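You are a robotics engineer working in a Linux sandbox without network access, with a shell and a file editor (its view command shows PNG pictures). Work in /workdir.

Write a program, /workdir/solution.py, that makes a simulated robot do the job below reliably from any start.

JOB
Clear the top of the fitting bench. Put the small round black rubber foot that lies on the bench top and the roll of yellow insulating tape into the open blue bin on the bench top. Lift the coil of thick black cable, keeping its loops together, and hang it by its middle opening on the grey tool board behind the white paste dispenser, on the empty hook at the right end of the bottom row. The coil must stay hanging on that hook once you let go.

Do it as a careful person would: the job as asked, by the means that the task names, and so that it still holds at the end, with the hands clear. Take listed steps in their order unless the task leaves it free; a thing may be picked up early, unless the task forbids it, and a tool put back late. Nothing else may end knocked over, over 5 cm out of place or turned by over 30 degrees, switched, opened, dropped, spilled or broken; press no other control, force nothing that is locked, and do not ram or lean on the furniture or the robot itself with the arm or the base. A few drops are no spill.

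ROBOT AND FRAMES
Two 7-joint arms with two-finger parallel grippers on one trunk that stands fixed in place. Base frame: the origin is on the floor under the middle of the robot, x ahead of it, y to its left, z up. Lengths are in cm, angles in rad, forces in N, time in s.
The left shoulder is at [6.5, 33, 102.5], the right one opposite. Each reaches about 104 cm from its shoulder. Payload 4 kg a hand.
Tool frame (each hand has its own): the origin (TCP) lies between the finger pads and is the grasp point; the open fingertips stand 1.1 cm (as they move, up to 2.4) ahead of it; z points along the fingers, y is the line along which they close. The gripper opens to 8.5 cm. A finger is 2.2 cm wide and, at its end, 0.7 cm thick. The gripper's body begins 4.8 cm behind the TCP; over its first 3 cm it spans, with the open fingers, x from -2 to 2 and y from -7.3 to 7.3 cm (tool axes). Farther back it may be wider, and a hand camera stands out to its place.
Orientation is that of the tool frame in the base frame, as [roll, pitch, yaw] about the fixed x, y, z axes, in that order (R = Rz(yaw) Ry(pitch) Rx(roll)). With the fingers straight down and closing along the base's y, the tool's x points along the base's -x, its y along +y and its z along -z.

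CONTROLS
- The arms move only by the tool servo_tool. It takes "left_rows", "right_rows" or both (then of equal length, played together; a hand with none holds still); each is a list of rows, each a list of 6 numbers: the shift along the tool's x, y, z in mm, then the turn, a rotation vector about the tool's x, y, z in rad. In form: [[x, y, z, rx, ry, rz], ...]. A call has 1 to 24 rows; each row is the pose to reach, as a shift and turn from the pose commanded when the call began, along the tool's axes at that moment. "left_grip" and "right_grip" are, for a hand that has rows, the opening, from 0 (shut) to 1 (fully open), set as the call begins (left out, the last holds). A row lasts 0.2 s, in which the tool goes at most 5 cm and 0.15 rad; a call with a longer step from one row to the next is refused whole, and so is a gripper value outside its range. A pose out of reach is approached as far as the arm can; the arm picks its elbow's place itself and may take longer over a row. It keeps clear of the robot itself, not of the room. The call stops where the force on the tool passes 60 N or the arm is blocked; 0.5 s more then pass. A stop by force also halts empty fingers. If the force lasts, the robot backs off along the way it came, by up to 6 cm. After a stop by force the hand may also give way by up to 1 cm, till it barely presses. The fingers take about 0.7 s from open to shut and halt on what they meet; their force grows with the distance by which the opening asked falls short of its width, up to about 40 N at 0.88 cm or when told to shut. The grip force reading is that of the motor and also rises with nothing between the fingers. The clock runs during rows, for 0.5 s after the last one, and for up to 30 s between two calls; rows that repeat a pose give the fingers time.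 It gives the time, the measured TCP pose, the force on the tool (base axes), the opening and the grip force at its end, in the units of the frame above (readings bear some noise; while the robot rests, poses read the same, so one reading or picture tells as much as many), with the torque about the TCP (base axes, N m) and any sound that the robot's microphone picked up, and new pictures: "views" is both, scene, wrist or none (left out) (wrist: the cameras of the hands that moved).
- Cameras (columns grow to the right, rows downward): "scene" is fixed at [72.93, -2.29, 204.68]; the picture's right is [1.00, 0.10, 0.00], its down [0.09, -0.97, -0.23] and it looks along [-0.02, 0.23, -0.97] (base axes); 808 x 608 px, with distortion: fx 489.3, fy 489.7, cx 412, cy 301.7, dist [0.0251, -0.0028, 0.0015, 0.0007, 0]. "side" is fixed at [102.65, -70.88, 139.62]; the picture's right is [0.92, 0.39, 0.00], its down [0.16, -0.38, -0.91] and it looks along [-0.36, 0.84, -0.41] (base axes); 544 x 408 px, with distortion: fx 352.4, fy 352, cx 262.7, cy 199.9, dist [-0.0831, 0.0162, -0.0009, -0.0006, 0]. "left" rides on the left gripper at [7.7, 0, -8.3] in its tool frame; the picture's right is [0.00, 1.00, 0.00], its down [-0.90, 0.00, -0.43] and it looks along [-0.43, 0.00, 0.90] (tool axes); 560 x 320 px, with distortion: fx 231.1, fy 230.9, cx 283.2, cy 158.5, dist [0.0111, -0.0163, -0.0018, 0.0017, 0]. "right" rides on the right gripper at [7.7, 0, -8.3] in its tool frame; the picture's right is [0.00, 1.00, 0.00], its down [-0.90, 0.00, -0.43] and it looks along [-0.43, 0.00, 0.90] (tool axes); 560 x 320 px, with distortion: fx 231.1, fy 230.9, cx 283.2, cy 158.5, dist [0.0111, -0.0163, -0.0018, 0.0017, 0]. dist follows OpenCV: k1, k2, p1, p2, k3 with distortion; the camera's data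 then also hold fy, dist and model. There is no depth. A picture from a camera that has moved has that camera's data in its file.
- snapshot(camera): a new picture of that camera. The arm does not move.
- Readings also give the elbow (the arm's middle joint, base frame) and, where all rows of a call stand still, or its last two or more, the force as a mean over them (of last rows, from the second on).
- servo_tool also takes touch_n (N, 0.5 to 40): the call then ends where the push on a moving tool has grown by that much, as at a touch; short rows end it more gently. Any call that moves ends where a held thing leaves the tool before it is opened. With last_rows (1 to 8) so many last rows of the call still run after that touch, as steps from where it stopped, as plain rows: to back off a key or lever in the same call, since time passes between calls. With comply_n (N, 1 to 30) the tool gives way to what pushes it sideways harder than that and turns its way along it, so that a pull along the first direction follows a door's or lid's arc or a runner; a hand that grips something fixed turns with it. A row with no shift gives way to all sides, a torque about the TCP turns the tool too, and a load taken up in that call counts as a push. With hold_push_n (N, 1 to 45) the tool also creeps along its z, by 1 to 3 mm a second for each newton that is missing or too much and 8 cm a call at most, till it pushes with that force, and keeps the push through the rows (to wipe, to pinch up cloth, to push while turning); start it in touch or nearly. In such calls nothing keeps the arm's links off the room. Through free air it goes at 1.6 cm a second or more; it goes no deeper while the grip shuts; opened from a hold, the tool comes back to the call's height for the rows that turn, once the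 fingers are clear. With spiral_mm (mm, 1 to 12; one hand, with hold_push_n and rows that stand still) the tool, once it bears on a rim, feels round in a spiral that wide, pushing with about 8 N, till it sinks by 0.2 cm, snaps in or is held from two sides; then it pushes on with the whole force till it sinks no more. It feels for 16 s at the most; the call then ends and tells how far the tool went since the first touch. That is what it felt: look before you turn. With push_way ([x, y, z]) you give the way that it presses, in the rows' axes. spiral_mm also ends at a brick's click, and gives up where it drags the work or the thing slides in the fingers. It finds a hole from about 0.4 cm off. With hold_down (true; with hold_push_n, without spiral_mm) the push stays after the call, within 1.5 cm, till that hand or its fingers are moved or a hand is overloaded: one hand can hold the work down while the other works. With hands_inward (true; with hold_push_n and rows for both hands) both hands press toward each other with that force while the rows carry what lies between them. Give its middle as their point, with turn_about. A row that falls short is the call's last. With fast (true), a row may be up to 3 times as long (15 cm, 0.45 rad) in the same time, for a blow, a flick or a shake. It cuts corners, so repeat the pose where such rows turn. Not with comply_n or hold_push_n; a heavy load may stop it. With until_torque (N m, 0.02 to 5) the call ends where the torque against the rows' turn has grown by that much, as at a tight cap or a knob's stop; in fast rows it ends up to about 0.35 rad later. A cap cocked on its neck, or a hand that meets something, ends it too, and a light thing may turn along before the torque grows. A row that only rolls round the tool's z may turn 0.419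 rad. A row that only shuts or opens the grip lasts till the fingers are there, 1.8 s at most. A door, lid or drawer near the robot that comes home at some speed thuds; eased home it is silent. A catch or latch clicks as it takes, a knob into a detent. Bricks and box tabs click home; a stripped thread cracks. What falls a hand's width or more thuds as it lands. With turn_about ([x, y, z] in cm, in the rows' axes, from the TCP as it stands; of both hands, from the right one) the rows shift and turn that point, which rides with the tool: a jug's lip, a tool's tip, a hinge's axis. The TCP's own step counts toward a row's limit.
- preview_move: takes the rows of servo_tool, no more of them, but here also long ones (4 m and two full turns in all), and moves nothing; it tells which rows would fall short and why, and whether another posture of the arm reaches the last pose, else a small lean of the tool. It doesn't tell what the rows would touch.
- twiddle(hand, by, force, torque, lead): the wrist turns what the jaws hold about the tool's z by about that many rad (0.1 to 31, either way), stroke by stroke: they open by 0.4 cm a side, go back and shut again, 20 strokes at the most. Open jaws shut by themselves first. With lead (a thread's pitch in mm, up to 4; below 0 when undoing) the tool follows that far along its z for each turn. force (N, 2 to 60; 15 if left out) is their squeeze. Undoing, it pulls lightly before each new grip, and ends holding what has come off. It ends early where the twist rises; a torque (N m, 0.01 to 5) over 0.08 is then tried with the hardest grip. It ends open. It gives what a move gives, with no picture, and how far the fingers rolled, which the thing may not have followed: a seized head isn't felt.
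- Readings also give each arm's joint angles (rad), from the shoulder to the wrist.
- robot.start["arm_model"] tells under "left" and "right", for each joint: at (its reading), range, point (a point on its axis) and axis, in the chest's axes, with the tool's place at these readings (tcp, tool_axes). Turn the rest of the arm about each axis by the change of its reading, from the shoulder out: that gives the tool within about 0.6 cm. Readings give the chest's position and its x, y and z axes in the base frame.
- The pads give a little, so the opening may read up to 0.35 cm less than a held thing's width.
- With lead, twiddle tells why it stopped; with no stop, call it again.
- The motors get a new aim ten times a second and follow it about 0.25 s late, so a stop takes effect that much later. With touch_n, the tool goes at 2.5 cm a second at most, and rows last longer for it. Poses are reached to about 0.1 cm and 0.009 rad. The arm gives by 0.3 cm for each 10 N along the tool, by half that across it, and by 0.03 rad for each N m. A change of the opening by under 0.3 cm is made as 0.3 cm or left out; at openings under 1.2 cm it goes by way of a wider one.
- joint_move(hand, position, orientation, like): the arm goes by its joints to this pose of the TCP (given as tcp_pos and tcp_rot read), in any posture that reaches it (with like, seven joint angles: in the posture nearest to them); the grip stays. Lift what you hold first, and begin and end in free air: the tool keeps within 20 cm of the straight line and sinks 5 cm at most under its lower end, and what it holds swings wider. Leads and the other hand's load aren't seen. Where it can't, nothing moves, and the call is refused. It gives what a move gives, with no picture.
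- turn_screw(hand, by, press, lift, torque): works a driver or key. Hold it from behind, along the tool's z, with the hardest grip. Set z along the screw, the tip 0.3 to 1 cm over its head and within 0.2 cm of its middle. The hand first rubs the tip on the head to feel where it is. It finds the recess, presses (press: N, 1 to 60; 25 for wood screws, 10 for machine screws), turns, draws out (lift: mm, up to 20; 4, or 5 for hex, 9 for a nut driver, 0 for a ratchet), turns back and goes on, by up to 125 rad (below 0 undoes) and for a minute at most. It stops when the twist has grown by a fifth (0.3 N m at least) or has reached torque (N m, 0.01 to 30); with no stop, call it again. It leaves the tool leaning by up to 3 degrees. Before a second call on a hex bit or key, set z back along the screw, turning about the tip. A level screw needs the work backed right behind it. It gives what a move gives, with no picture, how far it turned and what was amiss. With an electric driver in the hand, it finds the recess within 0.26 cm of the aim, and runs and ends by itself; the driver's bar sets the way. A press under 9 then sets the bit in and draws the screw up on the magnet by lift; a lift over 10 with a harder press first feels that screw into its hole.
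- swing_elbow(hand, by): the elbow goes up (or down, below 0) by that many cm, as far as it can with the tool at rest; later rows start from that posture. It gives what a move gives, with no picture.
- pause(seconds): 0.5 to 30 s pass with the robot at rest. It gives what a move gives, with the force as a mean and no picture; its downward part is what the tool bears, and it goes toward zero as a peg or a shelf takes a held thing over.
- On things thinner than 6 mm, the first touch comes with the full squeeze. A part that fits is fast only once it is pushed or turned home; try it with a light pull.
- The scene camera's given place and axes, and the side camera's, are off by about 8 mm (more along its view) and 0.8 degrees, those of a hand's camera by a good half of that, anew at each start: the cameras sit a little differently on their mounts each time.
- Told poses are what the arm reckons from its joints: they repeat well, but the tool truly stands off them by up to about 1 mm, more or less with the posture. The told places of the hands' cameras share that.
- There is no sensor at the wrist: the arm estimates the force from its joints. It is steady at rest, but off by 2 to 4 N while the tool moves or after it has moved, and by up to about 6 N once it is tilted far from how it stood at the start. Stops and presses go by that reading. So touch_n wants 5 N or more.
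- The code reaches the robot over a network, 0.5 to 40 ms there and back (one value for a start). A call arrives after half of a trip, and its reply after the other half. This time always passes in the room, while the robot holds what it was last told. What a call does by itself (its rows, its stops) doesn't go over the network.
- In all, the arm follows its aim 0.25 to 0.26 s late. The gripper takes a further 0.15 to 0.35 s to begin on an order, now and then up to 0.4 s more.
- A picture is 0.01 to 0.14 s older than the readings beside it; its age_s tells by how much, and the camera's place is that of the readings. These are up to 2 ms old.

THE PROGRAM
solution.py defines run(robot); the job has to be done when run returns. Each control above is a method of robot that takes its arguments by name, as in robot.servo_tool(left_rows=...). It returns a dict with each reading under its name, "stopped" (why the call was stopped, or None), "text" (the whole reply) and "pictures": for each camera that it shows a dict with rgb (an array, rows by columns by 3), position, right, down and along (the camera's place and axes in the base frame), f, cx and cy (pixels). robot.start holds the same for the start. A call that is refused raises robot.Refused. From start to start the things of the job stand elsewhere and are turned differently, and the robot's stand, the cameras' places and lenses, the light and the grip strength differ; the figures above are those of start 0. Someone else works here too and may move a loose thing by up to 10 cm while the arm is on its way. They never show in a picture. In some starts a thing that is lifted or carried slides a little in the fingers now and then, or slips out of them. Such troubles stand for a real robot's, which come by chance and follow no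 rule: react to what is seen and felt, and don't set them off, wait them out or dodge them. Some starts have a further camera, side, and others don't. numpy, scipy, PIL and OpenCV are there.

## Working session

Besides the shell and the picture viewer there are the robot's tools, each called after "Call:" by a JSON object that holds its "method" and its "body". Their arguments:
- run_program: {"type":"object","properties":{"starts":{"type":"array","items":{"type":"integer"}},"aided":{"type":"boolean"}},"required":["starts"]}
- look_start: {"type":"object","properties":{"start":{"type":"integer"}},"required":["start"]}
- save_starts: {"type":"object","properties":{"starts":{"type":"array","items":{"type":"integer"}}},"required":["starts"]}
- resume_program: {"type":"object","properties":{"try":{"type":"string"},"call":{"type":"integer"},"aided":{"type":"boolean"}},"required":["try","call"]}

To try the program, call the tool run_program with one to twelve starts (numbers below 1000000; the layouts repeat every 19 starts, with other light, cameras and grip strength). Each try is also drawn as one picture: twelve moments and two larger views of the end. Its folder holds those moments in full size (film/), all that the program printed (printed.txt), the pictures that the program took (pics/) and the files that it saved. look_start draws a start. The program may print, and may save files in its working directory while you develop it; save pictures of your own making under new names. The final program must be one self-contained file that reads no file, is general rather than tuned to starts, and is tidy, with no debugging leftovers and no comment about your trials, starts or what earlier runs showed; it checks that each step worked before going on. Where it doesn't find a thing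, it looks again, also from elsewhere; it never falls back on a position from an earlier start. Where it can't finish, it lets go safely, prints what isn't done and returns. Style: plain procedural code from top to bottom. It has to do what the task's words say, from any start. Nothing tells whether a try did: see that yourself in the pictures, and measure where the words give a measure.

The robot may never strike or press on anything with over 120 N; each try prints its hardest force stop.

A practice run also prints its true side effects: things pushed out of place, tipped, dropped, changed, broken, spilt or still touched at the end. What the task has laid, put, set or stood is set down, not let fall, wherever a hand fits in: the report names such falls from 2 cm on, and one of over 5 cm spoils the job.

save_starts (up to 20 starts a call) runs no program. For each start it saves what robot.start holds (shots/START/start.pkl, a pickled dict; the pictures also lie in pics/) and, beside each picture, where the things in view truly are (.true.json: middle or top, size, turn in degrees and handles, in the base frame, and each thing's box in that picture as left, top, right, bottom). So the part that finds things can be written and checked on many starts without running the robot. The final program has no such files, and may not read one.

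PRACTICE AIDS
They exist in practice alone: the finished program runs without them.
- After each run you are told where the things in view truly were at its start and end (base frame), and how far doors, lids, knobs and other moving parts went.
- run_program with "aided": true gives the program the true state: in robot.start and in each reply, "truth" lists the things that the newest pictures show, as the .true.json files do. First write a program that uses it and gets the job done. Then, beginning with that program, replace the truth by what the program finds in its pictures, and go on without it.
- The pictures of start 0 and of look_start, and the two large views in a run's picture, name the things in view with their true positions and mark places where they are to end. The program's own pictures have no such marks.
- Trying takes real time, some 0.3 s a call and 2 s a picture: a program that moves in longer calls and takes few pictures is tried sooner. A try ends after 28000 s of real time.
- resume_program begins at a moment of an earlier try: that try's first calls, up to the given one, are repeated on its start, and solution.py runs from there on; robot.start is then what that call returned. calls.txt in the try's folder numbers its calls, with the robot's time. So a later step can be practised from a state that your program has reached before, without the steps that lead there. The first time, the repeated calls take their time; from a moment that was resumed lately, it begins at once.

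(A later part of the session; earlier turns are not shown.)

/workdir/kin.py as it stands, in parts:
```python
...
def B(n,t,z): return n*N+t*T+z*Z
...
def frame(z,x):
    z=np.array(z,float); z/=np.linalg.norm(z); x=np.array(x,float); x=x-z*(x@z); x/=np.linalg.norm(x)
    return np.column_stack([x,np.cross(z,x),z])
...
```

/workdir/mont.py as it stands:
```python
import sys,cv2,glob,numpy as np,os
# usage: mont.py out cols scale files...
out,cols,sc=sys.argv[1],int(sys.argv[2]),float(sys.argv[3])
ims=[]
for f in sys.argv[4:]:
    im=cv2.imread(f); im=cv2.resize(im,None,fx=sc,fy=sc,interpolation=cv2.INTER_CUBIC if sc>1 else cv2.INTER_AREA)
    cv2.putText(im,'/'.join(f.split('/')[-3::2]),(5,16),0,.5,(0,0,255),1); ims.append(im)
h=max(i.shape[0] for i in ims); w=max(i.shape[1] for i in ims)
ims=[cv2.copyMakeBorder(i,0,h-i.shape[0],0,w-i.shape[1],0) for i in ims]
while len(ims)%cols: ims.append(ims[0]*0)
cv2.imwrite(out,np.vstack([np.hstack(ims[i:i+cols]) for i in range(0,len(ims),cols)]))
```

Call:
{"method": "run_program", "body": {"starts": [1], "aided": true}}

```text
start 1: the program ran to its end; ended at 15 s after 5 calls; force stops 0; side effects: none; picture: runs/017_start1/film.png
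truly, at the start (base frame, cm): rubber foot middle [72.8, 4.9, 78.8], turned -70.0 degrees; parts bin middle [88.6, -2.0, 82.8], turned 45.0 degrees; insulating tape middle [52.0, 23.7, 78.9], turned 45.0 degrees; tied cable coil middle [39.7, 45.8, 81.2], turned -55.0 degrees; bottom right middle tool board hook top [91.1, 77.8, 117.7], turned -45.0 degrees; paste dispenser lever middle [50.1, 64.3, 116.5], turned to -0.0 degrees (shut 0.0, open 70.0); paste dispenser ram middle [45.6, 66.8, 100.0], slid to -0.0 (shut 0.0, open 6.0)
truly, at the end (base frame, cm): rubber foot middle [72.8, 4.9, 78.8], turned -70.0 degrees; parts bin middle [88.6, -2.0, 82.8], turned 45.0 degrees; insulating tape middle [52.0, 23.7, 78.9], turned 45.0 degrees; tied cable coil middle [39.7, 45.8, 81.2], turned -55.0 degrees; bottom right middle tool board hook top [91.1, 77.8, 117.7], turned -45.0 degrees; electric screwdriver middle [72.1, 15.6, 79.7], turned -45.0 degrees; screwdriver bit middle [78.3, 9.4, 79.7], turned to 0.0 degrees (shut 0.0, open 360.0); driver cord middle [74.6, 34.9, 78.6]; paste dispenser lever middle [50.1, 64.3, 116.5], turned to -0.0 degrees (shut 0.0, open 70.0); driver controller power switch middle [96.1, 36.7, 84.1], turned to -0.0 degrees (shut 0.0, open 60.0); driver controller torque dial middle [90.1, 42.7, 82.0], turned to 0.0 degrees (shut 0.0, open 240.0); power module middle [97.6, -17.0, 80.9], turned -45.0 degrees; paste dispenser ram middle [45.6, 66.8, 100.0], slid to -0.0 (shut 0.0, open 6.0)
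truly, parts that move: paste dispenser lever turns from 0 (shut) to 70 (open) degrees: -0 at the start, -0 to -0 on the way, -0 at the end; paste dispenser ram slides from 0 (shut) to 60 (open) mm: -0 at the start, -0 to -0 on the way, -0 at the end; screwdriver bit turns from 0 (shut) to 360 (open) degrees: 0 at the start, 0 to 0 on the way, 0 at the end; driver controller power switch turns from 0 (shut) to 60 (open) degrees: -0 at the start, -0 to -0 on the way, -0 at the end; driver controller torque dial turns from 0 (shut) to 240 (open) degrees: 0 at the start, 0 to 0 on the way, 0 at the end
{'name': 'parts bin', 'centre': [88.6, -2.0, 82.8], 'size': [16.0, 24.0, 7.5], 'yaw': 45.0, 'tilt': 5, 'foot_top_z': [78.0, 87.6]} {'name': 'rubber foot', 'centre': [72.8, 4.9, 78.8], 'size': [3.2, 3.2, 1.6], 'yaw': -70.0, 'tilt': 0, 'foot_top_z': [78.0, 79.6]} {'name': 'insulating tape', 'centre': [52.0, 23.7, 78.9], 'size': [6.2, 6.2, 1.9], 'yaw': 45.0, 'tilt': 0, 'foot_top_z': [78.0, 79.9]}
jmove right t 7.2 p [ 49.97  39.03 104.98] z [ 0.42  0.07 -0.91] F [-1.34  0.64  0.7 ] M [-0.02  0.11  0.05] w 8.51 0.1 q [ 0.69  0.65  0.15  1.01 -0.12  1.04  0.05] stop None
move right t 9.3 p [55.1  58.16 99.98] z [ 0.54  0.19 -0.82] F [-0.78  0.35 -0.7 ] M [-0.03  0.25 -0.01] w 8.51 0.2 q [ 0.43  0.85  0.14  0.88 -0.19  0.82  0.15] stop None
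move right t 11.8 p [45.01 51.91 90.06] z [ 0.95  0.17 -0.26] F [-1.06  2.47  1.2 ] M [-0.15  0.23  0.25] w 8.51 0.0 q [-0.18  1.06 -0.68  2.01  0.23 -0.95  0.54] stop None
move right t 14.8 p [55.99 42.03 93.89] z [ 0.38  0.66 -0.64] F [-0.28 -0.42 -1.  ] M [-0.25  0.32 -0.07] w 8.51 0.2 q [ 0.63  1.06 -0.65  1.   -1.64 -1.28  1.39] stop None
```

```bash
cd /workdir; f=($(ls runs/017_start1/pics/*right.png)); n=${#f[@]}; python3 mont.py v/a.png 2 1.4 ${f[@]:$((n-4)):4}
```

```text
(no output)
```

View /workdir/v/a.png

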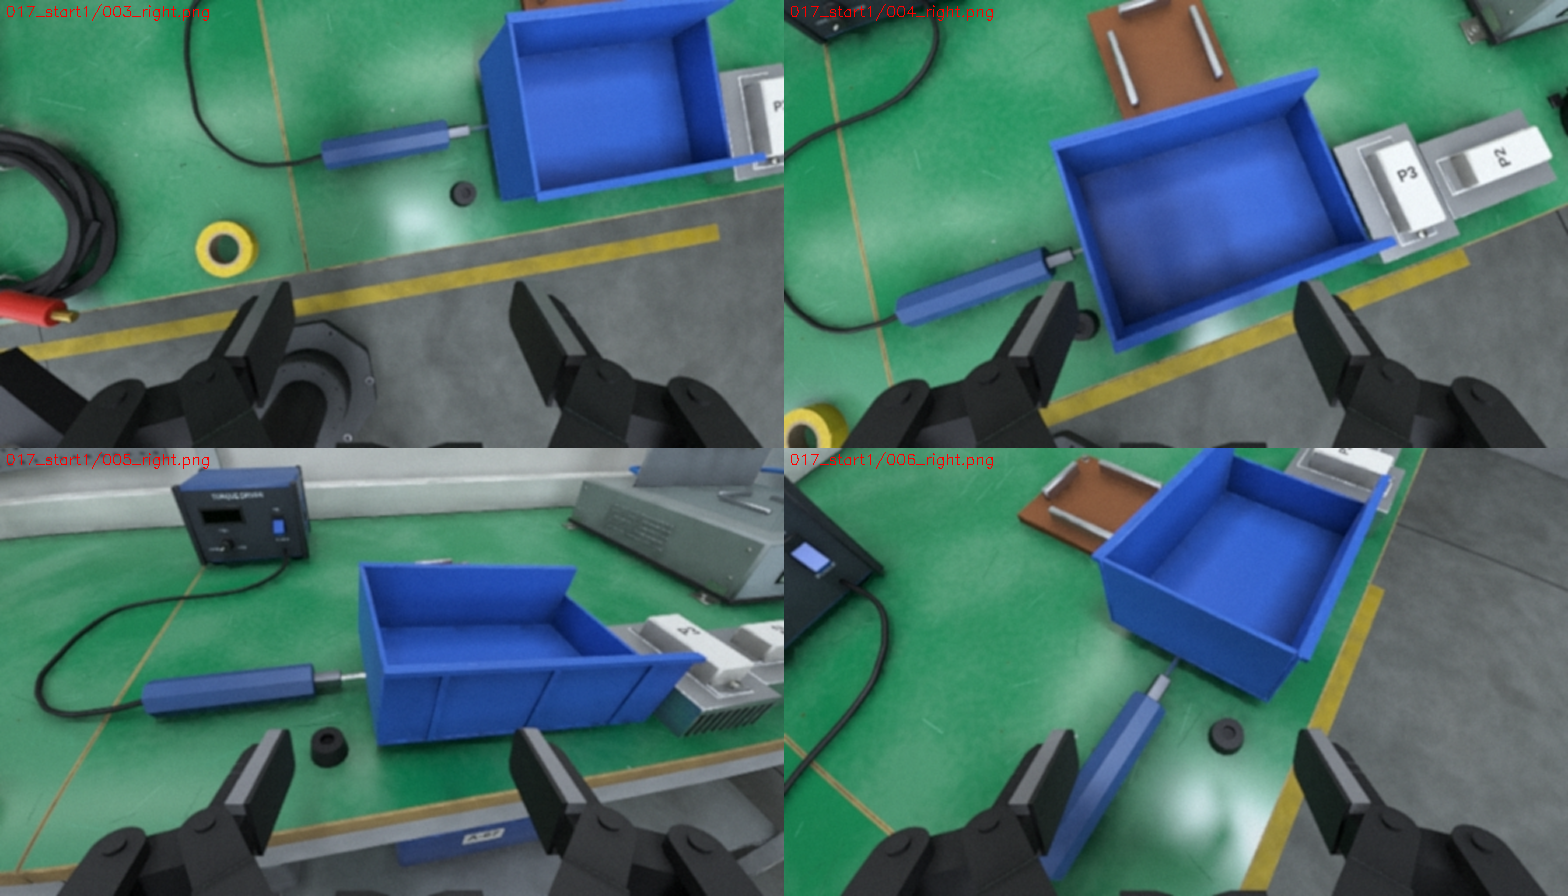

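```bash
cd /workdir; cat > plan1.py <<'E'
from kin import *
import itertools
np.set_printoptions(precision=2,suppress=True,linewidth=160)
SH=np.array([6,-33,102.48])
def tip(w): return np.interp(w,[0,3,6.2,8.5],[2.4,2.3,1.8,1.1])
def hand_points(w):
    t=tip(w)
    sec=np.array([[t,1.1,w/2+.8],[t-3.5,1.1,w/2+1.3],[t-5,1.9,w/2+3.1],[-8.7,2.4,max(w/2+2.5,6.3)],[-11,3.75,4.5],[-16,4.6,4.6]])[::-1]
    z=np.arange(t,-16,-.6); hx=np.interp(z,sec[:,0],sec[:,1]); hy=np.interp(z,sec[:,0],sec[:,2])
    sh=[(1,0),(1,.5),(.6,1),(-.6,1),(-1,.5)]
    return np.vstack([np.column_stack([s*a*hx,s*b*hy,z]) for a,b in sh for s in (1,-1)])
def lean(az,la):
    az,la=np.radians([az,la]); d=N*np.cos(az)+T*np.sin(az)
    return frame(-Z*np.cos(la)+d*np.sin(la),d)
for ht in (19.4,14.4,9.4):
  for name,w,rad,gap in (('foot',3.2,1.6,0),('tape',6.2,3.1,0)):
    P=hand_points(w+.7); C=B(61.2,ht+54.6,0); print(ht,name)
    for b in (5,3.5,2,0):
      row=[]
      for a in range(-7,6,2):
        best=(-9,)
        for az in range(-10,61,5):
          for la in range(20,56,3):
            R=lean(az,la); p=C+b*N+a*T+(79.6-.087*a+.2+gap)*Z-R@[-.7,0,tip(w)]+.4*np.sin(np.radians(la))*Z
            d=np.linalg.norm(p-31*R[:,2]-SH)
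            if d>72.6: continue
            Q=P@R.T+p-C; qa,qb=Q@T,Q@N
            cl=np.maximum(Q[:,2]-(86.65-.087*qa),np.minimum(np.minimum(7.3-abs(qb),qa+11.6),9.5-qa)).min()
            cl=min(cl,7.3-b-rad)
            best=max(best,(round(cl,1),az,la))
        row.append('%16s'%str(best if best[0]>-9 else '-').replace('np.float64','').replace(' ','').replace('(','').replace(')',''))
      print('  b',b,''.join(row))
E
python3 plan1.py
```

```text
19.4 foot
  b 5       -0.9,-5,53       -0.4,5,50       0.3,15,47       0.1,35,50      -0.1,30,50      -0.5,35,53               -
  b 3.5       -0.8,-5,50       -0.3,5,47       0.4,15,44       0.1,40,47      -0.1,45,50      -0.5,35,50      -1.0,40,53
  b 2       -0.7,-5,47       -0.2,5,44       0.5,15,41       0.2,15,44       0.1,30,44      -0.3,25,47      -0.9,40,50
  b 0       -0.6,-5,41        0.1,5,38      -0.1,30,38      -0.1,30,38      -0.4,30,41      -0.7,25,44      -1.1,35,47
19.4 tape
  b 5        -1.9,0,53       -0.8,5,53      -0.8,30,47      -0.8,35,53      -0.8,35,53               -               -
  b 3.5       -1.6,-5,53       -0.4,5,47       0.0,20,44       0.1,40,47      -0.5,40,50      -1.0,40,53      -1.2,30,53
  b 2      -1.5,-10,53       -0.3,5,44       0.1,20,41      -0.1,40,44      -0.5,45,47      -0.6,35,47      -1.1,35,50
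  b 0      -1.3,-10,47       -0.3,5,41      -0.2,15,38      -0.5,15,41      -0.6,25,41      -0.9,25,44      -1.1,25,47
14.4 foot
  b 5      -0.1,-10,50        0.3,0,47       0.7,10,44       0.7,15,44       0.4,20,47       0.4,20,47       0.1,35,50
  b 3.5      -0.1,-10,47       0.5,-5,44       1.0,10,41       1.0,30,41       0.6,40,44       0.5,35,44       0.1,40,47
  b 2      -0.2,-10,44       0.6,-5,41       1.1,10,38       1.0,20,38       0.6,15,41       0.5,25,41       0.1,30,44
  b 0      -0.3,-10,38        0.4,0,35       0.5,25,32       0.4,10,35       0.2,25,35      -0.1,30,38      -0.4,30,41
14.4 tape
  b 5      -1.2,-10,53      -0.8,10,41      -0.8,35,44      -0.8,35,53      -0.8,35,53      -0.8,35,53      -0.8,35,53
  b 3.5      -1.3,-10,53       0.2,-5,44       0.7,10,41       0.7,30,41       0.4,40,44       0.2,30,44      -0.2,45,50
  b 2      -1.3,-10,50       0.3,-5,41       0.9,10,38       0.8,25,38       0.4,20,41       0.3,30,41      -0.1,35,44
  b 0      -1.3,-10,47        0.1,0,35       0.4,20,32       0.1,20,35      -0.1,10,38      -0.3,25,38      -0.6,25,41
9.4 foot
  b 5      -0.1,-10,50       0.7,-5,44       0.7,10,44       0.7,15,44       0.7,15,44       0.7,15,44       0.5,20,44
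  b 3.5      -0.1,-10,47       1.0,-5,38        1.5,0,38       1.5,15,38       1.5,15,38       1.0,40,41       1.0,30,41
  b 2      -0.2,-10,44       1.0,-5,38       1.5,10,32       1.5,10,35       1.4,20,35       1.1,10,38       0.8,30,38
  b 0      -0.3,-10,38        0.7,0,32       1.1,10,29       0.8,25,29       0.7,10,32       0.4,10,35       0.2,25,35
9.4 tape
  b 5      -1.2,-10,53      -0.8,10,41      -0.8,35,44      -0.8,35,53      -0.8,35,53      -0.8,35,53      -0.8,35,53
  b 3.5      -1.3,-10,53      0.6,-10,41       0.7,15,38       0.7,30,41       0.7,30,41       0.7,30,41       0.4,40,44
  b 2      -1.3,-10,50      0.5,-10,38        1.3,0,35       1.3,20,35       1.3,20,35       0.8,25,38       0.3,35,41
  b 0      -1.3,-10,47      0.3,-10,35       1.0,10,29        0.8,5,32       0.5,15,32       0.3,10,35      -0.3,35,35
```

```bash
cd /workdir; ls; ls runs; cat lib0.py; echo ------; cat ex7.py
```

```text
camlib.py
dyn.py
ex1.py
ex10.py
ex11.py
ex12.py
ex2.py
ex3.py
ex4.py
ex5.py
ex6.py
ex7.py
ex8.py
ex9.py
ik2.py
ik3.py
ik4.py
kin.py
lib0.py
mont.py
opt1.py
opt2.py
opt3.py
pics
plan1.py
runs
sheet.py
sheet2.py
shots
solution.py
start0
tab.py
tq.py
v
z1.py
z2.py
z3.py
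z4.py
002_start1
003_start0
004_start0
005_start0
006_start0
007_start0
008_start0
009_start1
010_start0
011_start0
012_start0
012_start2
012_start3
012_start5
013_start1
013_start5
014_start0
015_start0
016_start0
017_start1
import numpy as np, cv2, pickle
from scipy.spatial.transform import Rotation as Rot
np.set_printoptions(precision=2,suppress=True,linewidth=160)
N=np.array([1,1,0])/2**.5; T=np.array([1,-1,0])/2**.5; Z=np.array([0,0,1.])
def B(n,t,z): return n*N+t*T+z*Z
def nt(p): p=np.array(p); return np.round([p@N,p@T,p[2]],2)
S={}
def frame(z,x):
    z=np.array(z,float); z/=np.linalg.norm(z); x=np.array(x,float); x=x-z*(x@z); x/=np.linalg.norm(x)
    return np.column_stack([x,np.cross(z,x),z])
def pose(h):
    return np.array(S['r'][h+'_tcp_pos'],float),Rot.from_euler('xyz',S['r'][h+'_tcp_rot']).as_matrix()
def note(r):
    S['r']={**S.get('r',{}),**r}; return r
def show(h,tag=''):
    r=S['r']; p,R=pose(h)
    print(tag,h,'t',r['time_s'],'p',nt(p),'z',nt(R[:,2]),'F',nt(r[h+'_ft_force']),'M',nt(r[h+'_moment']),'w',r[h+'_width'],r[h+'_grip_force'],'q',np.array(r[h+'_joint angles']),'stop',r['stopped'])
def move(robot,h,p,R=None,grip=None,step=3.0,turn=0.1,**kw):
    p0,R0=pose(h)
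    if R is None: R=R0
    d=R0.T@(np.array(p)-p0); w=Rot.from_matrix(R0.T@R).as_rotvec()
    n=int(max(1,np.ceil(np.linalg.norm(d)/step),np.ceil(np.linalg.norm(w)/turn)))
    m=min(n,23)
    rows=[list(np.r_[d*10,w]*(i+1)/n) for i in range(m)]
    if m==n: rows.append(rows[-1])
    a={h+'_rows':rows}
    if grip is not None: a[h+'_grip']=grip
    k2=dict(kw)
    if m<n: k2.pop('views',None)
    r=note(robot.servo_tool(**a,**k2))
    if m<n and not r['stopped']: return move(robot,h,p,R,None,step,turn,**kw)
    show(h,'move')
    return r
def jmove(robot,h,p,R,like):
    r=note(robot.joint_move(hand=h,position=list(p),orientation=list(Rot.from_matrix(R).as_euler('xyz')),like=list(like)))
    show(h,'jmove'); return r
def grip(robot,h,g,**kw):
    r=note(robot.servo_tool(**{h+'_rows':[[0]*6]*2,h+'_grip':g},**kw)); show(h,'grip'); return r
def truth(r):
    return {t['name']:t for t in r.get('truth',[])}
------
def rz(a): return Rot.from_rotvec(a*Z).as_matrix()
def rv(v): return Rot.from_rotvec(v).as_matrix()
def rim(th,a=10.4,b=8.7):
    d=np.array([np.cos(th),np.sin(th),0]); r=1/np.hypot(d[0]/a,d[1]/b); p=r*d
    n=np.array([p[0]/a/a,p[1]/b/b,0]); return p,n/np.linalg.norm(n)
def rep(r,tag):
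    c=truth(r).get('tied cable coil'); p,R=pose('left'); r=S['r']
    if c: print('   COIL',tag,'world',nt(c['centre']),'inhand',R.T@(np.array(c['centre'])-p),'yaw',c['yaw'],'tilt',c['tilt'],c['foot_top_z'],'w',r['left_width'],r['left_grip_force'],'E',nt(r['left_elbow']))
    else: print('   COIL',tag,'unseen')
al=np.radians(20)
def Rof(gam,yaw=0):
    Q=rv(-np.radians(yaw)*Z); gam=np.radians(gam)
    u=Q@(N*np.sin(gam)+Z*np.cos(gam)); x=Q@T; ax=np.cross(u,x)
    return frame(ax*np.cos(al)+u*np.sin(al),x)
def run(robot):
    note(robot.start); tr=truth(robot.start)
    ht=nt(tr['parts bin']['centre'])[1]-54.6
    c=tr['tied cable coil']; C=np.array(c['centre']); C[2]=80.0; Rc=rz(np.radians(c['yaw']))
    jmove(robot,'right',B(25,55,118),frame(-Z+.6*N,N),[0.3,0.3,0,1.3,0,1.,0.5])
    r=robot.start
    for k in range(5):
        c=truth(r)['tied cable coil']; C=np.array(c['centre']); C[2]=80.0; Rc=rz(np.radians(c['yaw']))
        th=max((0,np.pi),key=lambda th:(Rc@rim(th)[1])@(T-.5*N))
        p,n=rim(th); out=Rc@n; g=C+Rc@p
        z=-Z*np.cos(al)-out*np.sin(al); R=frame(z,np.cross(Z,out)); g=g-z*1.05
        if k==0: jmove(robot,'left',g-16*z,R,[0.7,0.7,0.6,1.3,0,1.3,0])
        r=move(robot,'left',g-5*z,R,grip=.75,views='wrist')
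        r=move(robot,'left',g,R,step=.5,touch_n=10)
        grip(robot,'left',0); r=grip(robot,'left',0,views='wrist'); rep(r,'gripped')
        p,R=pose('left'); com=R.T@(C-p); far=R.T@(2*C-(C+Rc@rim(th)[0])-p); print(com,far)
        r=move(robot,'left',p+10*Z,R,step=1.5,views='wrist'); rep(r,'lifted')
        if r['left_width']>4.2: break
        r=move(robot,'left',p+12*Z,R,grip=.75,views='wrist')
    R=Rof(80,-15); r=move(robot,'left',B(68,ht+2,102)-R@com,R,step=2,turn=.07,views='wrist'); rep(r,'S1')
    R=Rof(28,5); jmove(robot,'left',B(86,ht+2,108),R,[.8,1.1,1.3,1.9,-.3,-.5,.7]); rep(note(robot.snapshot(camera='left')),'S2')
    R=Rof(45,8)
    def at(n,z,R): return B(n,ht,z)-R@far
    r=move(robot,'left',at(108,124,R),R,step=2,turn=.07,views='both'); rep(r,'near')
    r=move(robot,'left',at(119,124,R),R,step=1,views='wrist'); rep(r,'over')
    r=move(robot,'left',at(119,120,R),R,step=.4,views='wrist'); rep(r,'on')
    for gam,zz in ((35,119.8),(25,119.6),(15,119.5)):
        R=Rof(gam,8*gam/45)
        r=move(robot,'left',at(119.3,zz,R),R,step=.6,turn=.03,views='wrist'); rep(r,'gam%d'%gam)
    r=grip(robot,'left',.68); r=grip(robot,'left',.9,views='wrist'); rep(r,'open')
    p,R=pose('left')
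    r=move(robot,'left',p-10*N,R,step=1,views='wrist'); rep(r,'back')
    r=move(robot,'left',B(88,ht+2,112),Rof(25,0),views='both'); rep(r,'look')
```

```bash
cd /workdir; cat ex11.py; echo ------; cat ex12.py; echo -----; cat plan1.py; echo ------; cat camlib.py; echo -----; cat kin.py; echo -----; cat ik2.py
```

```text
def rz(a): return Rot.from_rotvec(a*Z).as_matrix()
def rv(v): return Rot.from_rotvec(v).as_matrix()
def rim(th,a=10.4,b=8.7):
    d=np.array([np.cos(th),np.sin(th),0]); r=1/np.hypot(d[0]/a,d[1]/b); p=r*d
    n=np.array([p[0]/a/a,p[1]/b/b,0]); return p,n/np.linalg.norm(n)
def rep(r,tag):
    c=truth(r).get('tied cable coil'); p,R=pose('left'); r=S['r']
    if c: print('   COIL',tag,'world',nt(c['centre']),'inhand',R.T@(np.array(c['centre'])-p),'yaw',c['yaw'],'tilt',c['tilt'],c['foot_top_z'],'w',r['left_width'],r['left_grip_force'],'E',nt(r['left_elbow']))
    else: print('   COIL',tag,'unseen')
al=np.radians(20)
def Rof(gam,yaw=0):
    Q=rv(-np.radians(yaw)*Z); gam=np.radians(gam)
    u=Q@(N*np.sin(gam)+Z*np.cos(gam)); x=Q@T; ax=np.cross(u,x)
    return frame(ax*np.cos(al)+u*np.sin(al),x)
def run(robot):
    note(robot.start); ht=19.2
    R=Rof(20,8)
    r=move(robot,'left',B(106,ht-.8,121.3),R,grip=0,views='wrist'); rep(r,'before')
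    for n in np.arange(112,117.6,.5):
        r=move(robot,'left',B(n,ht-.3,121.3),R,step=.4); rep(r,'n%.1f'%n)
        if -np.array(r['left_ft_force'])@N>25: break
    r=move(robot,'left',B(102,ht,121),Rof(25,0),grip=1,views='wrist'); rep(r,'look')
    r=move(robot,'left',B(100,ht,108),Rof(15,0),views='wrist'); rep(r,'look')
------
def lean(az,la):
    az,la=np.radians([az,la]); d=N*np.cos(az)+T*np.sin(az)
    return frame(-Z*np.cos(la)+d*np.sin(la),d)
def run(robot):
    note(robot.start); tr=truth(robot.start); print(tr['parts bin'],tr['rubber foot'],tr['insulating tape'])
    b=nt(tr['parts bin']['centre'])
    jmove(robot,'right',B(50,b[1]-25,105),lean(10,25),[0.6,0.4,0,1.3,0,1.,0.]); robot.snapshot(camera='right')
    move(robot,'right',B(55,b[1]-6,100),lean(20,35),views='both')
    move(robot,'right',B(45,b[1]-12,90),lean(10,75),views='wrist')
    move(robot,'right',B(56,b[1]-22,94),lean(60,50),views='wrist')
-----
from kin import *
import itertools
np.set_printoptions(precision=2,suppress=True,linewidth=160)
SH=np.array([6,-33,102.48])
def tip(w): return np.interp(w,[0,3,6.2,8.5],[2.4,2.3,1.8,1.1])
def hand_points(w):
    t=tip(w)
    sec=np.array([[t,1.1,w/2+.8],[t-3.5,1.1,w/2+1.3],[t-5,1.9,w/2+3.1],[-8.7,2.4,max(w/2+2.5,6.3)],[-11,3.75,4.5],[-16,4.6,4.6]])[::-1]
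    z=np.arange(t,-16,-.6); hx=np.interp(z,sec[:,0],sec[:,1]); hy=np.interp(z,sec[:,0],sec[:,2])
    sh=[(1,0),(1,.5),(.6,1),(-.6,1),(-1,.5)]
    return np.vstack([np.column_stack([s*a*hx,s*b*hy,z]) for a,b in sh for s in (1,-1)])
def lean(az,la):
    az,la=np.radians([az,la]); d=N*np.cos(az)+T*np.sin(az)
    return frame(-Z*np.cos(la)+d*np.sin(la),d)
for ht in (19.4,14.4,9.4):
  for name,w,rad,gap in (('foot',3.2,1.6,0),('tape',6.2,3.1,0)):
    P=hand_points(w+.7); C=B(61.2,ht+54.6,0); print(ht,name)
    for b in (5,3.5,2,0):
      row=[]
      for a in range(-7,6,2):
        best=(-9,)
        for az in range(-10,61,5):
          for la in range(20,56,3):
            R=lean(az,la); p=C+b*N+a*T+(79.6-.087*a+.2+gap)*Z-R@[-.7,0,tip(w)]+.4*np.sin(np.radians(la))*Z
            d=np.linalg.norm(p-31*R[:,2]-SH)
            if d>72.6: continue
            Q=P@R.T+p-C; qa,qb=Q@T,Q@N
            cl=np.maximum(Q[:,2]-(86.65-.087*qa),np.minimum(np.minimum(7.3-abs(qb),qa+11.6),9.5-qa)).min()
            cl=min(cl,7.3-b-rad)
            best=max(best,(round(cl,1),az,la))
        row.append('%16s'%str(best if best[0]>-9 else '-').replace('np.float64','').replace(' ','').replace('(','').replace(')',''))
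      print('  b',b,''.join(row))
------
import json,cv2,numpy as np
from kin import *
np.set_printoptions(precision=2,suppress=True,linewidth=160)
def load(f):
    p={k:(np.array(v) if isinstance(v,list) else v) for k,v in json.load(open(f[:-4]+'.json')).items()}
    p['rgb']=cv2.imread(f)[...,::-1].copy(); return p
def proj(p,P):
    d=np.array(P)-p['position']; w=d@p['along']; x=d@p['right']/w; y=d@p['down']/w
    k1,k2,p1,p2,k3=p['dist']; r2=x*x+y*y; g=1+k1*r2+k2*r2*r2
    return np.stack([p['cx']+p['f']*(x*g+2*p1*x*y+p2*(r2+2*x*x)), p['cy']+p['fy']*(y*g+p1*(r2+2*y*y)+2*p2*x*y)],-1)
def ray(p,u,v):
    K=np.array([[p['f'],0,p['cx']],[0,p['fy'],p['cy']],[0,0,1]])
    x,y=cv2.undistortPoints(np.array([[[u,v]]],float),K,p['dist'])[0,0]
    d=p['along']+x*p['right']+y*p['down']; return d/np.linalg.norm(d)
def tri(obs):
    A=np.zeros((3,3)); b=np.zeros(3)
    for p,u,v in obs:
        d=ray(p,u,v); Q=np.eye(3)-np.outer(d,d); A+=Q; b+=Q@p['position']
    P=np.linalg.solve(A,b); return P,[np.round(proj(p,P)-(u,v),1) for p,u,v in obs]
def ortho(p,o,a,b,w,h,s):
    U,V=np.meshgrid(np.arange(int(w*s))/s,np.arange(int(h*s))/s)
    m=proj(p,o+U[...,None]*a+V[...,None]*b).astype(np.float32)
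    return cv2.remap(p['rgb'],m[...,0],m[...,1],cv2.INTER_CUBIC)
-----
import pickle,numpy as np
from scipy.spatial.transform import Rotation as Rot
from scipy.optimize import least_squares
D=pickle.load(open('/workdir/shots/0/start.pkl','rb'))
M=D['arm_model']; CH=np.array([0,0,102.48])
N=np.array([1,1,0])/2**.5; T=np.array([1,-1,0])/2**.5; Z=np.array([0,0,1.])
def B(n,t,z): return n*N+t*T+z*Z
def nt(p): p=np.array(p); return np.round([p@N,p@T,p[2]],2)
def fk(hand,q,pts=False):
    m=M[hand]; R=np.eye(3); p=np.zeros(3); P=[]
    for i in range(7):
        a=np.array(m['axis'][i]); a=a/np.linalg.norm(a); c=np.array(m['point'][i])
        P.append(R@c+p+CH)
        Ri=Rot.from_rotvec(a*(q[i]-m['at'][i])).as_matrix()
        p=R@(c-Ri@c)+p; R=R@Ri
    tcp=R@np.array(m['tcp'])+p+CH; Rt=R@np.array(m['tool_axes']).T
    return (tcp,Rt,P) if pts else (tcp,Rt)
def frame(z,x):
    z=np.array(z,float); z/=np.linalg.norm(z); x=np.array(x,float); x=x-z*(x@z); x/=np.linalg.norm(x)
    return np.column_stack([x,np.cross(z,x),z])
def ik(hand,p,R,q0,w=0.02):
    rg=np.array(M[hand]['range']); q0=np.array(q0,float)
    def f(q):
        a,b=fk(hand,q); return np.r_[a-p,30*Rot.from_matrix(R.T@b).as_rotvec(),w*(q-q0)]
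    r=least_squares(f,np.clip(q0,rg[:,0]+1e-3,rg[:,1]-1e-3),bounds=(rg[:,0],rg[:,1]))
    return r.x,np.linalg.norm(r.fun[:6])
if __name__=='__main__':
    np.set_printoptions(precision=2,suppress=True)
    for h in ('left','right'):
        print(h,fk(h,np.zeros(7),True))
    # candidates
    for h,p,R,q0 in [
      ('left',B(60,0,115),frame(-Z,N),[0,0.3,0,1.3,0,1.5,0]),
      ('left',B(60,0,115),frame(-Z,N),[0,-0.3,0,1.3,0,1.5,0]),
      ('left',B(95,19,120),frame(N,Z),[0,0.7,0,1.3,0,0,0]),
      ('right',B(55,35,105),frame(-Z+.7*N,N),[0.6,0.5,0,1.,0,1.,0]),
      ('right',B(62,70,82),frame(-Z+.8*N+.3*T,N),[0.4,1.3,0,.3,0,1.,0]),
      ]:
        q,e=ik(h,p,R,q0); print(h,q,e,[nt(x) for x in fk(h,q,True)[2][3:6:2]])
-----
from opt2 import *
def elbow_for(hand,p,R,psi):
    sh=np.array([6,33,102.48]) if hand=='left' else np.array([6,-33,102.48])
    W=p-31*R[:,2]; d=np.linalg.norm(W-sh); u=(W-sh)/d; d=min(d,73.3)
    a=(d*d+42.08**2-31.43**2)/(2*d); h=np.sqrt(42.08**2-a*a)
    s=np.cross(u,Z); s/=np.linalg.norm(s); v=np.cross(s,u)
    return sh+a*u+h*(np.cos(psi)*v+np.sin(psi)*s)
def ike(hand,p,R,psi,q0):
    rg=np.array(M[hand]['range']); q0=np.array(q0,float); E=elbow_for(hand,p,R,psi)
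    def f(q):
        a,b,P=fk(hand,q,True); return np.r_[a-p,30*Rot.from_matrix(R.T@b).as_rotvec(),.05*(P[3]-E),.002*(q-q0)]
    r=least_squares(f,np.clip(q0,rg[:,0]+1e-3,rg[:,1]-1e-3),bounds=(rg[:,0],rg[:,1]))
    return r.x,np.linalg.norm(r.fun[:6]),nt(E)
if __name__=='__main__':
  print(M['left']['range'])
  al=np.radians(22)
  def Rof(gam,yaw=0):
    Q=rv(-np.radians(yaw)*Z); gam=np.radians(gam)
    u=Q@(N*np.sin(gam)+Z*np.cos(gam)); x=Q@T; ax=np.cross(u,x)
    return frame(ax*np.cos(al)+u*np.sin(al),x)
  for ht in (19.4,4.4):
    q=[.9,1,1.3,1.5,0,1,0]
    for n,z,gam in ((55,92,90),(62,95,90),(70,100,80),(80,106,60),(92,110,45),(103.5,109.3,45),(108,102,30),(112,100.5,15)):
        p=B(n,ht-2,z); R=Rof(gam,8)
        q,e,E=ike('left',p,R,np.radians(65),q)
        print(ht,n,z,gam,q,'%.2f'%e,'E',E,'W',nt(p-31*R[:,2]),'tau %.1f'%torques('left',q,10,(0,-9.6,5))[1])
```

View /workdir/start0/pics/000_scene.png

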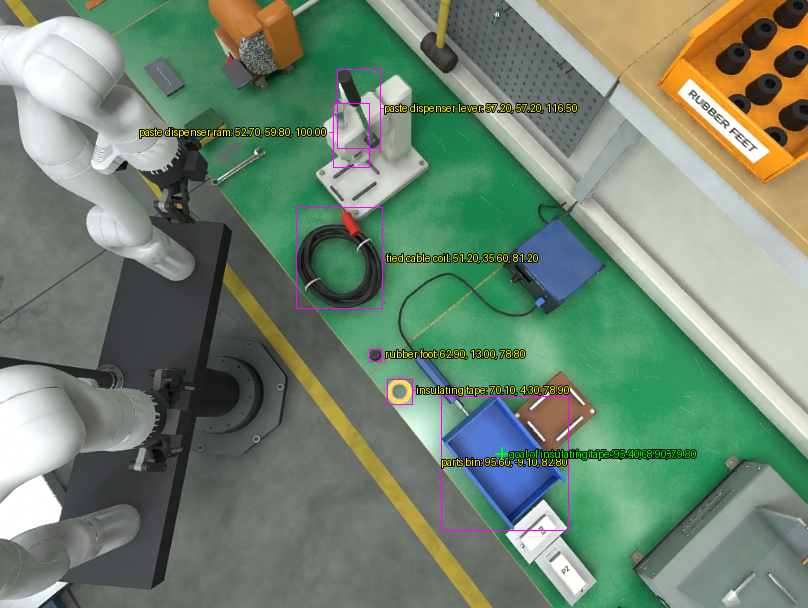

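```bash
cd /workdir; ls shots/0 shots/0/pics runs/017_start1 runs/017_start1/pics runs/014_start0/pics; cat shots/0/pics/000_scene.true.json | head -c 3500; cat mont.py; cat tab.py
```

```text
runs/014_start0/pics:
000_left.json
000_left.png
000_right.json
000_right.png
000_scene.json
000_scene.png
000_side.json
000_side.png
005_left.json
005_left.png
009_left.json
009_left.png
010_left.json
010_left.png
011_left.json
011_left.png
012_left.json
012_left.png
016_left.json
016_left.png
018_left.json
018_left.png
019_left.json
019_left.png
022_left.json
022_left.png
023_left.json
023_left.png
023_scene.json
023_scene.png
024_left.json
024_left.png
025_left.json
025_left.png
027_left.json
027_left.png
028_left.json
028_left.png
029_left.json
029_left.png
032_left.json
032_left.png
033_left.json
033_left.png
035_left.json
035_left.png
035_scene.json
035_scene.png

runs/017_start1:
calls.txt
film
film.png
pics
printed.txt
solution.py

runs/017_start1/pics:
000_left.json
000_left.png
000_right.json
000_right.png
000_scene.json
000_scene.png
000_side.json
000_side.png
003_right.json
003_right.png
004_right.json
004_right.png
004_scene.json
004_scene.png
005_right.json
005_right.png
006_right.json
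006_right.png

shots/0:
pics
start.pkl

shots/0/pics:
000_left.json
000_left.png
000_left.true.json
000_right.json
000_right.png
000_right.true.json
000_scene.json
000_scene.png
000_scene.true.json
000_side.json
000_side.png
000_side.true.json
{"time_s": 0.0, "things": [{"name": "rubber foot", "centre": [62.9, 13.0, 78.8], "size": [3.2, 3.2, 1.6], "yaw": 26.0, "tilt": 0, "foot_top_z": [78.0, 79.6], "box": [369, 349, 381, 361]}, {"name": "parts bin", "centre": [95.6, -9.1, 82.8], "size": [16.0, 24.0, 7.5], "yaw": 45.0, "tilt": 5, "foot_top_z": [78.0, 87.6], "box": [441, 396, 568, 530]}, {"name": "insulating tape", "centre": [70.1, 4.3, 78.9], "size": [6.2, 6.2, 1.9], "yaw": 135.0, "tilt": 0, "foot_top_z": [78.0, 79.9], "box": [387, 379, 412, 404]}, {"name": "tied cable coil", "centre": [51.2, 35.6, 81.2], "size": [24.2, 21.1, 6.4], "yaw": 135.0, "tilt": 0, "foot_top_z": [78.0, 84.4], "box": [296, 207, 382, 308]}, {"name": "bottom right middle tool board hook", "top": [98.2, 70.7, 117.7], "size": [0.6, 2.5], "yaw": -45.0}, {"name": "paste dispenser lever", "centre": [57.2, 57.2, 116.5], "handles": [[56.3, 56.3, 124.4]], "moves": "turns", "axis": [0.71, -0.71, 0.0], "pivot": [58.7, 58.7, 103.3], "now": -0.0, "shut_open": [0.0, 70.0], "box": [337, 69, 380, 148]}, {"name": "paste dispenser ram", "centre": [52.7, 59.8, 100.0], "moves": "slides", "axis": [0.0, 0.0, -1.0], "now": -0.0, "shut_open": [0.0, 6.0], "box": [333, 103, 369, 167]}]}import sys,cv2,glob,numpy as np,os
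# usage: mont.py out cols scale files...
out,cols,sc=sys.argv[1],int(sys.argv[2]),float(sys.argv[3])
ims=[]
for f in sys.argv[4:]:
    im=cv2.imread(f); im=cv2.resize(im,None,fx=sc,fy=sc,interpolation=cv2.INTER_CUBIC if sc>1 else cv2.INTER_AREA)
    cv2.putText(im,'/'.join(f.split('/')[-3::2]),(5,16),0,.5,(0,0,255),1); ims.append(im)
h=max(i.shape[0] for i in ims); w=max(i.shape[1] for i in ims)
ims=[cv2.copyMakeBorder(i,0,h-i.shape[0],0,w-i.shape[1],0) for i in ims]
while len(ims)%cols: ims.append(ims[0]*0)
cv2.imwrite(out,np.vstack([np.hstack(ims[i:i+cols]) for i in range(0,len(ims),cols)]))
import pickle,json,glob,numpy as np,sys
for s in range(20):
    d=pickle.load(open(f'shots/{s}/start.pkl','rb'))
    th={}
    for f in glob.glob(f'shots/{s}/pics/*.true.json'):
        for t in json.load(open(f))['things']: th[t['name']]=t
    print('---',s,'L',d['left_tcp_pos'],'R',d['right_tcp_pos'], list(d['pictures']))
    print('   Lq',d['left_joint angles'],'Rq',d['right_joint angles'])
    p=d['pictures']['scene']; print('   scene',p['position'],p['along'],p['f'],p['rgb'].shape, 'hand f',d['pictures']['left']['f'],d['pictures']['left']['rgb'].shape)
    for n,t in th.items():
        if 'ram' in n: continue
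        print('    ',n,t.get('centre',t.get('top')),t.get('size'),t.get('yaw'),t.get('tilt'),t.get('axis',''))
```

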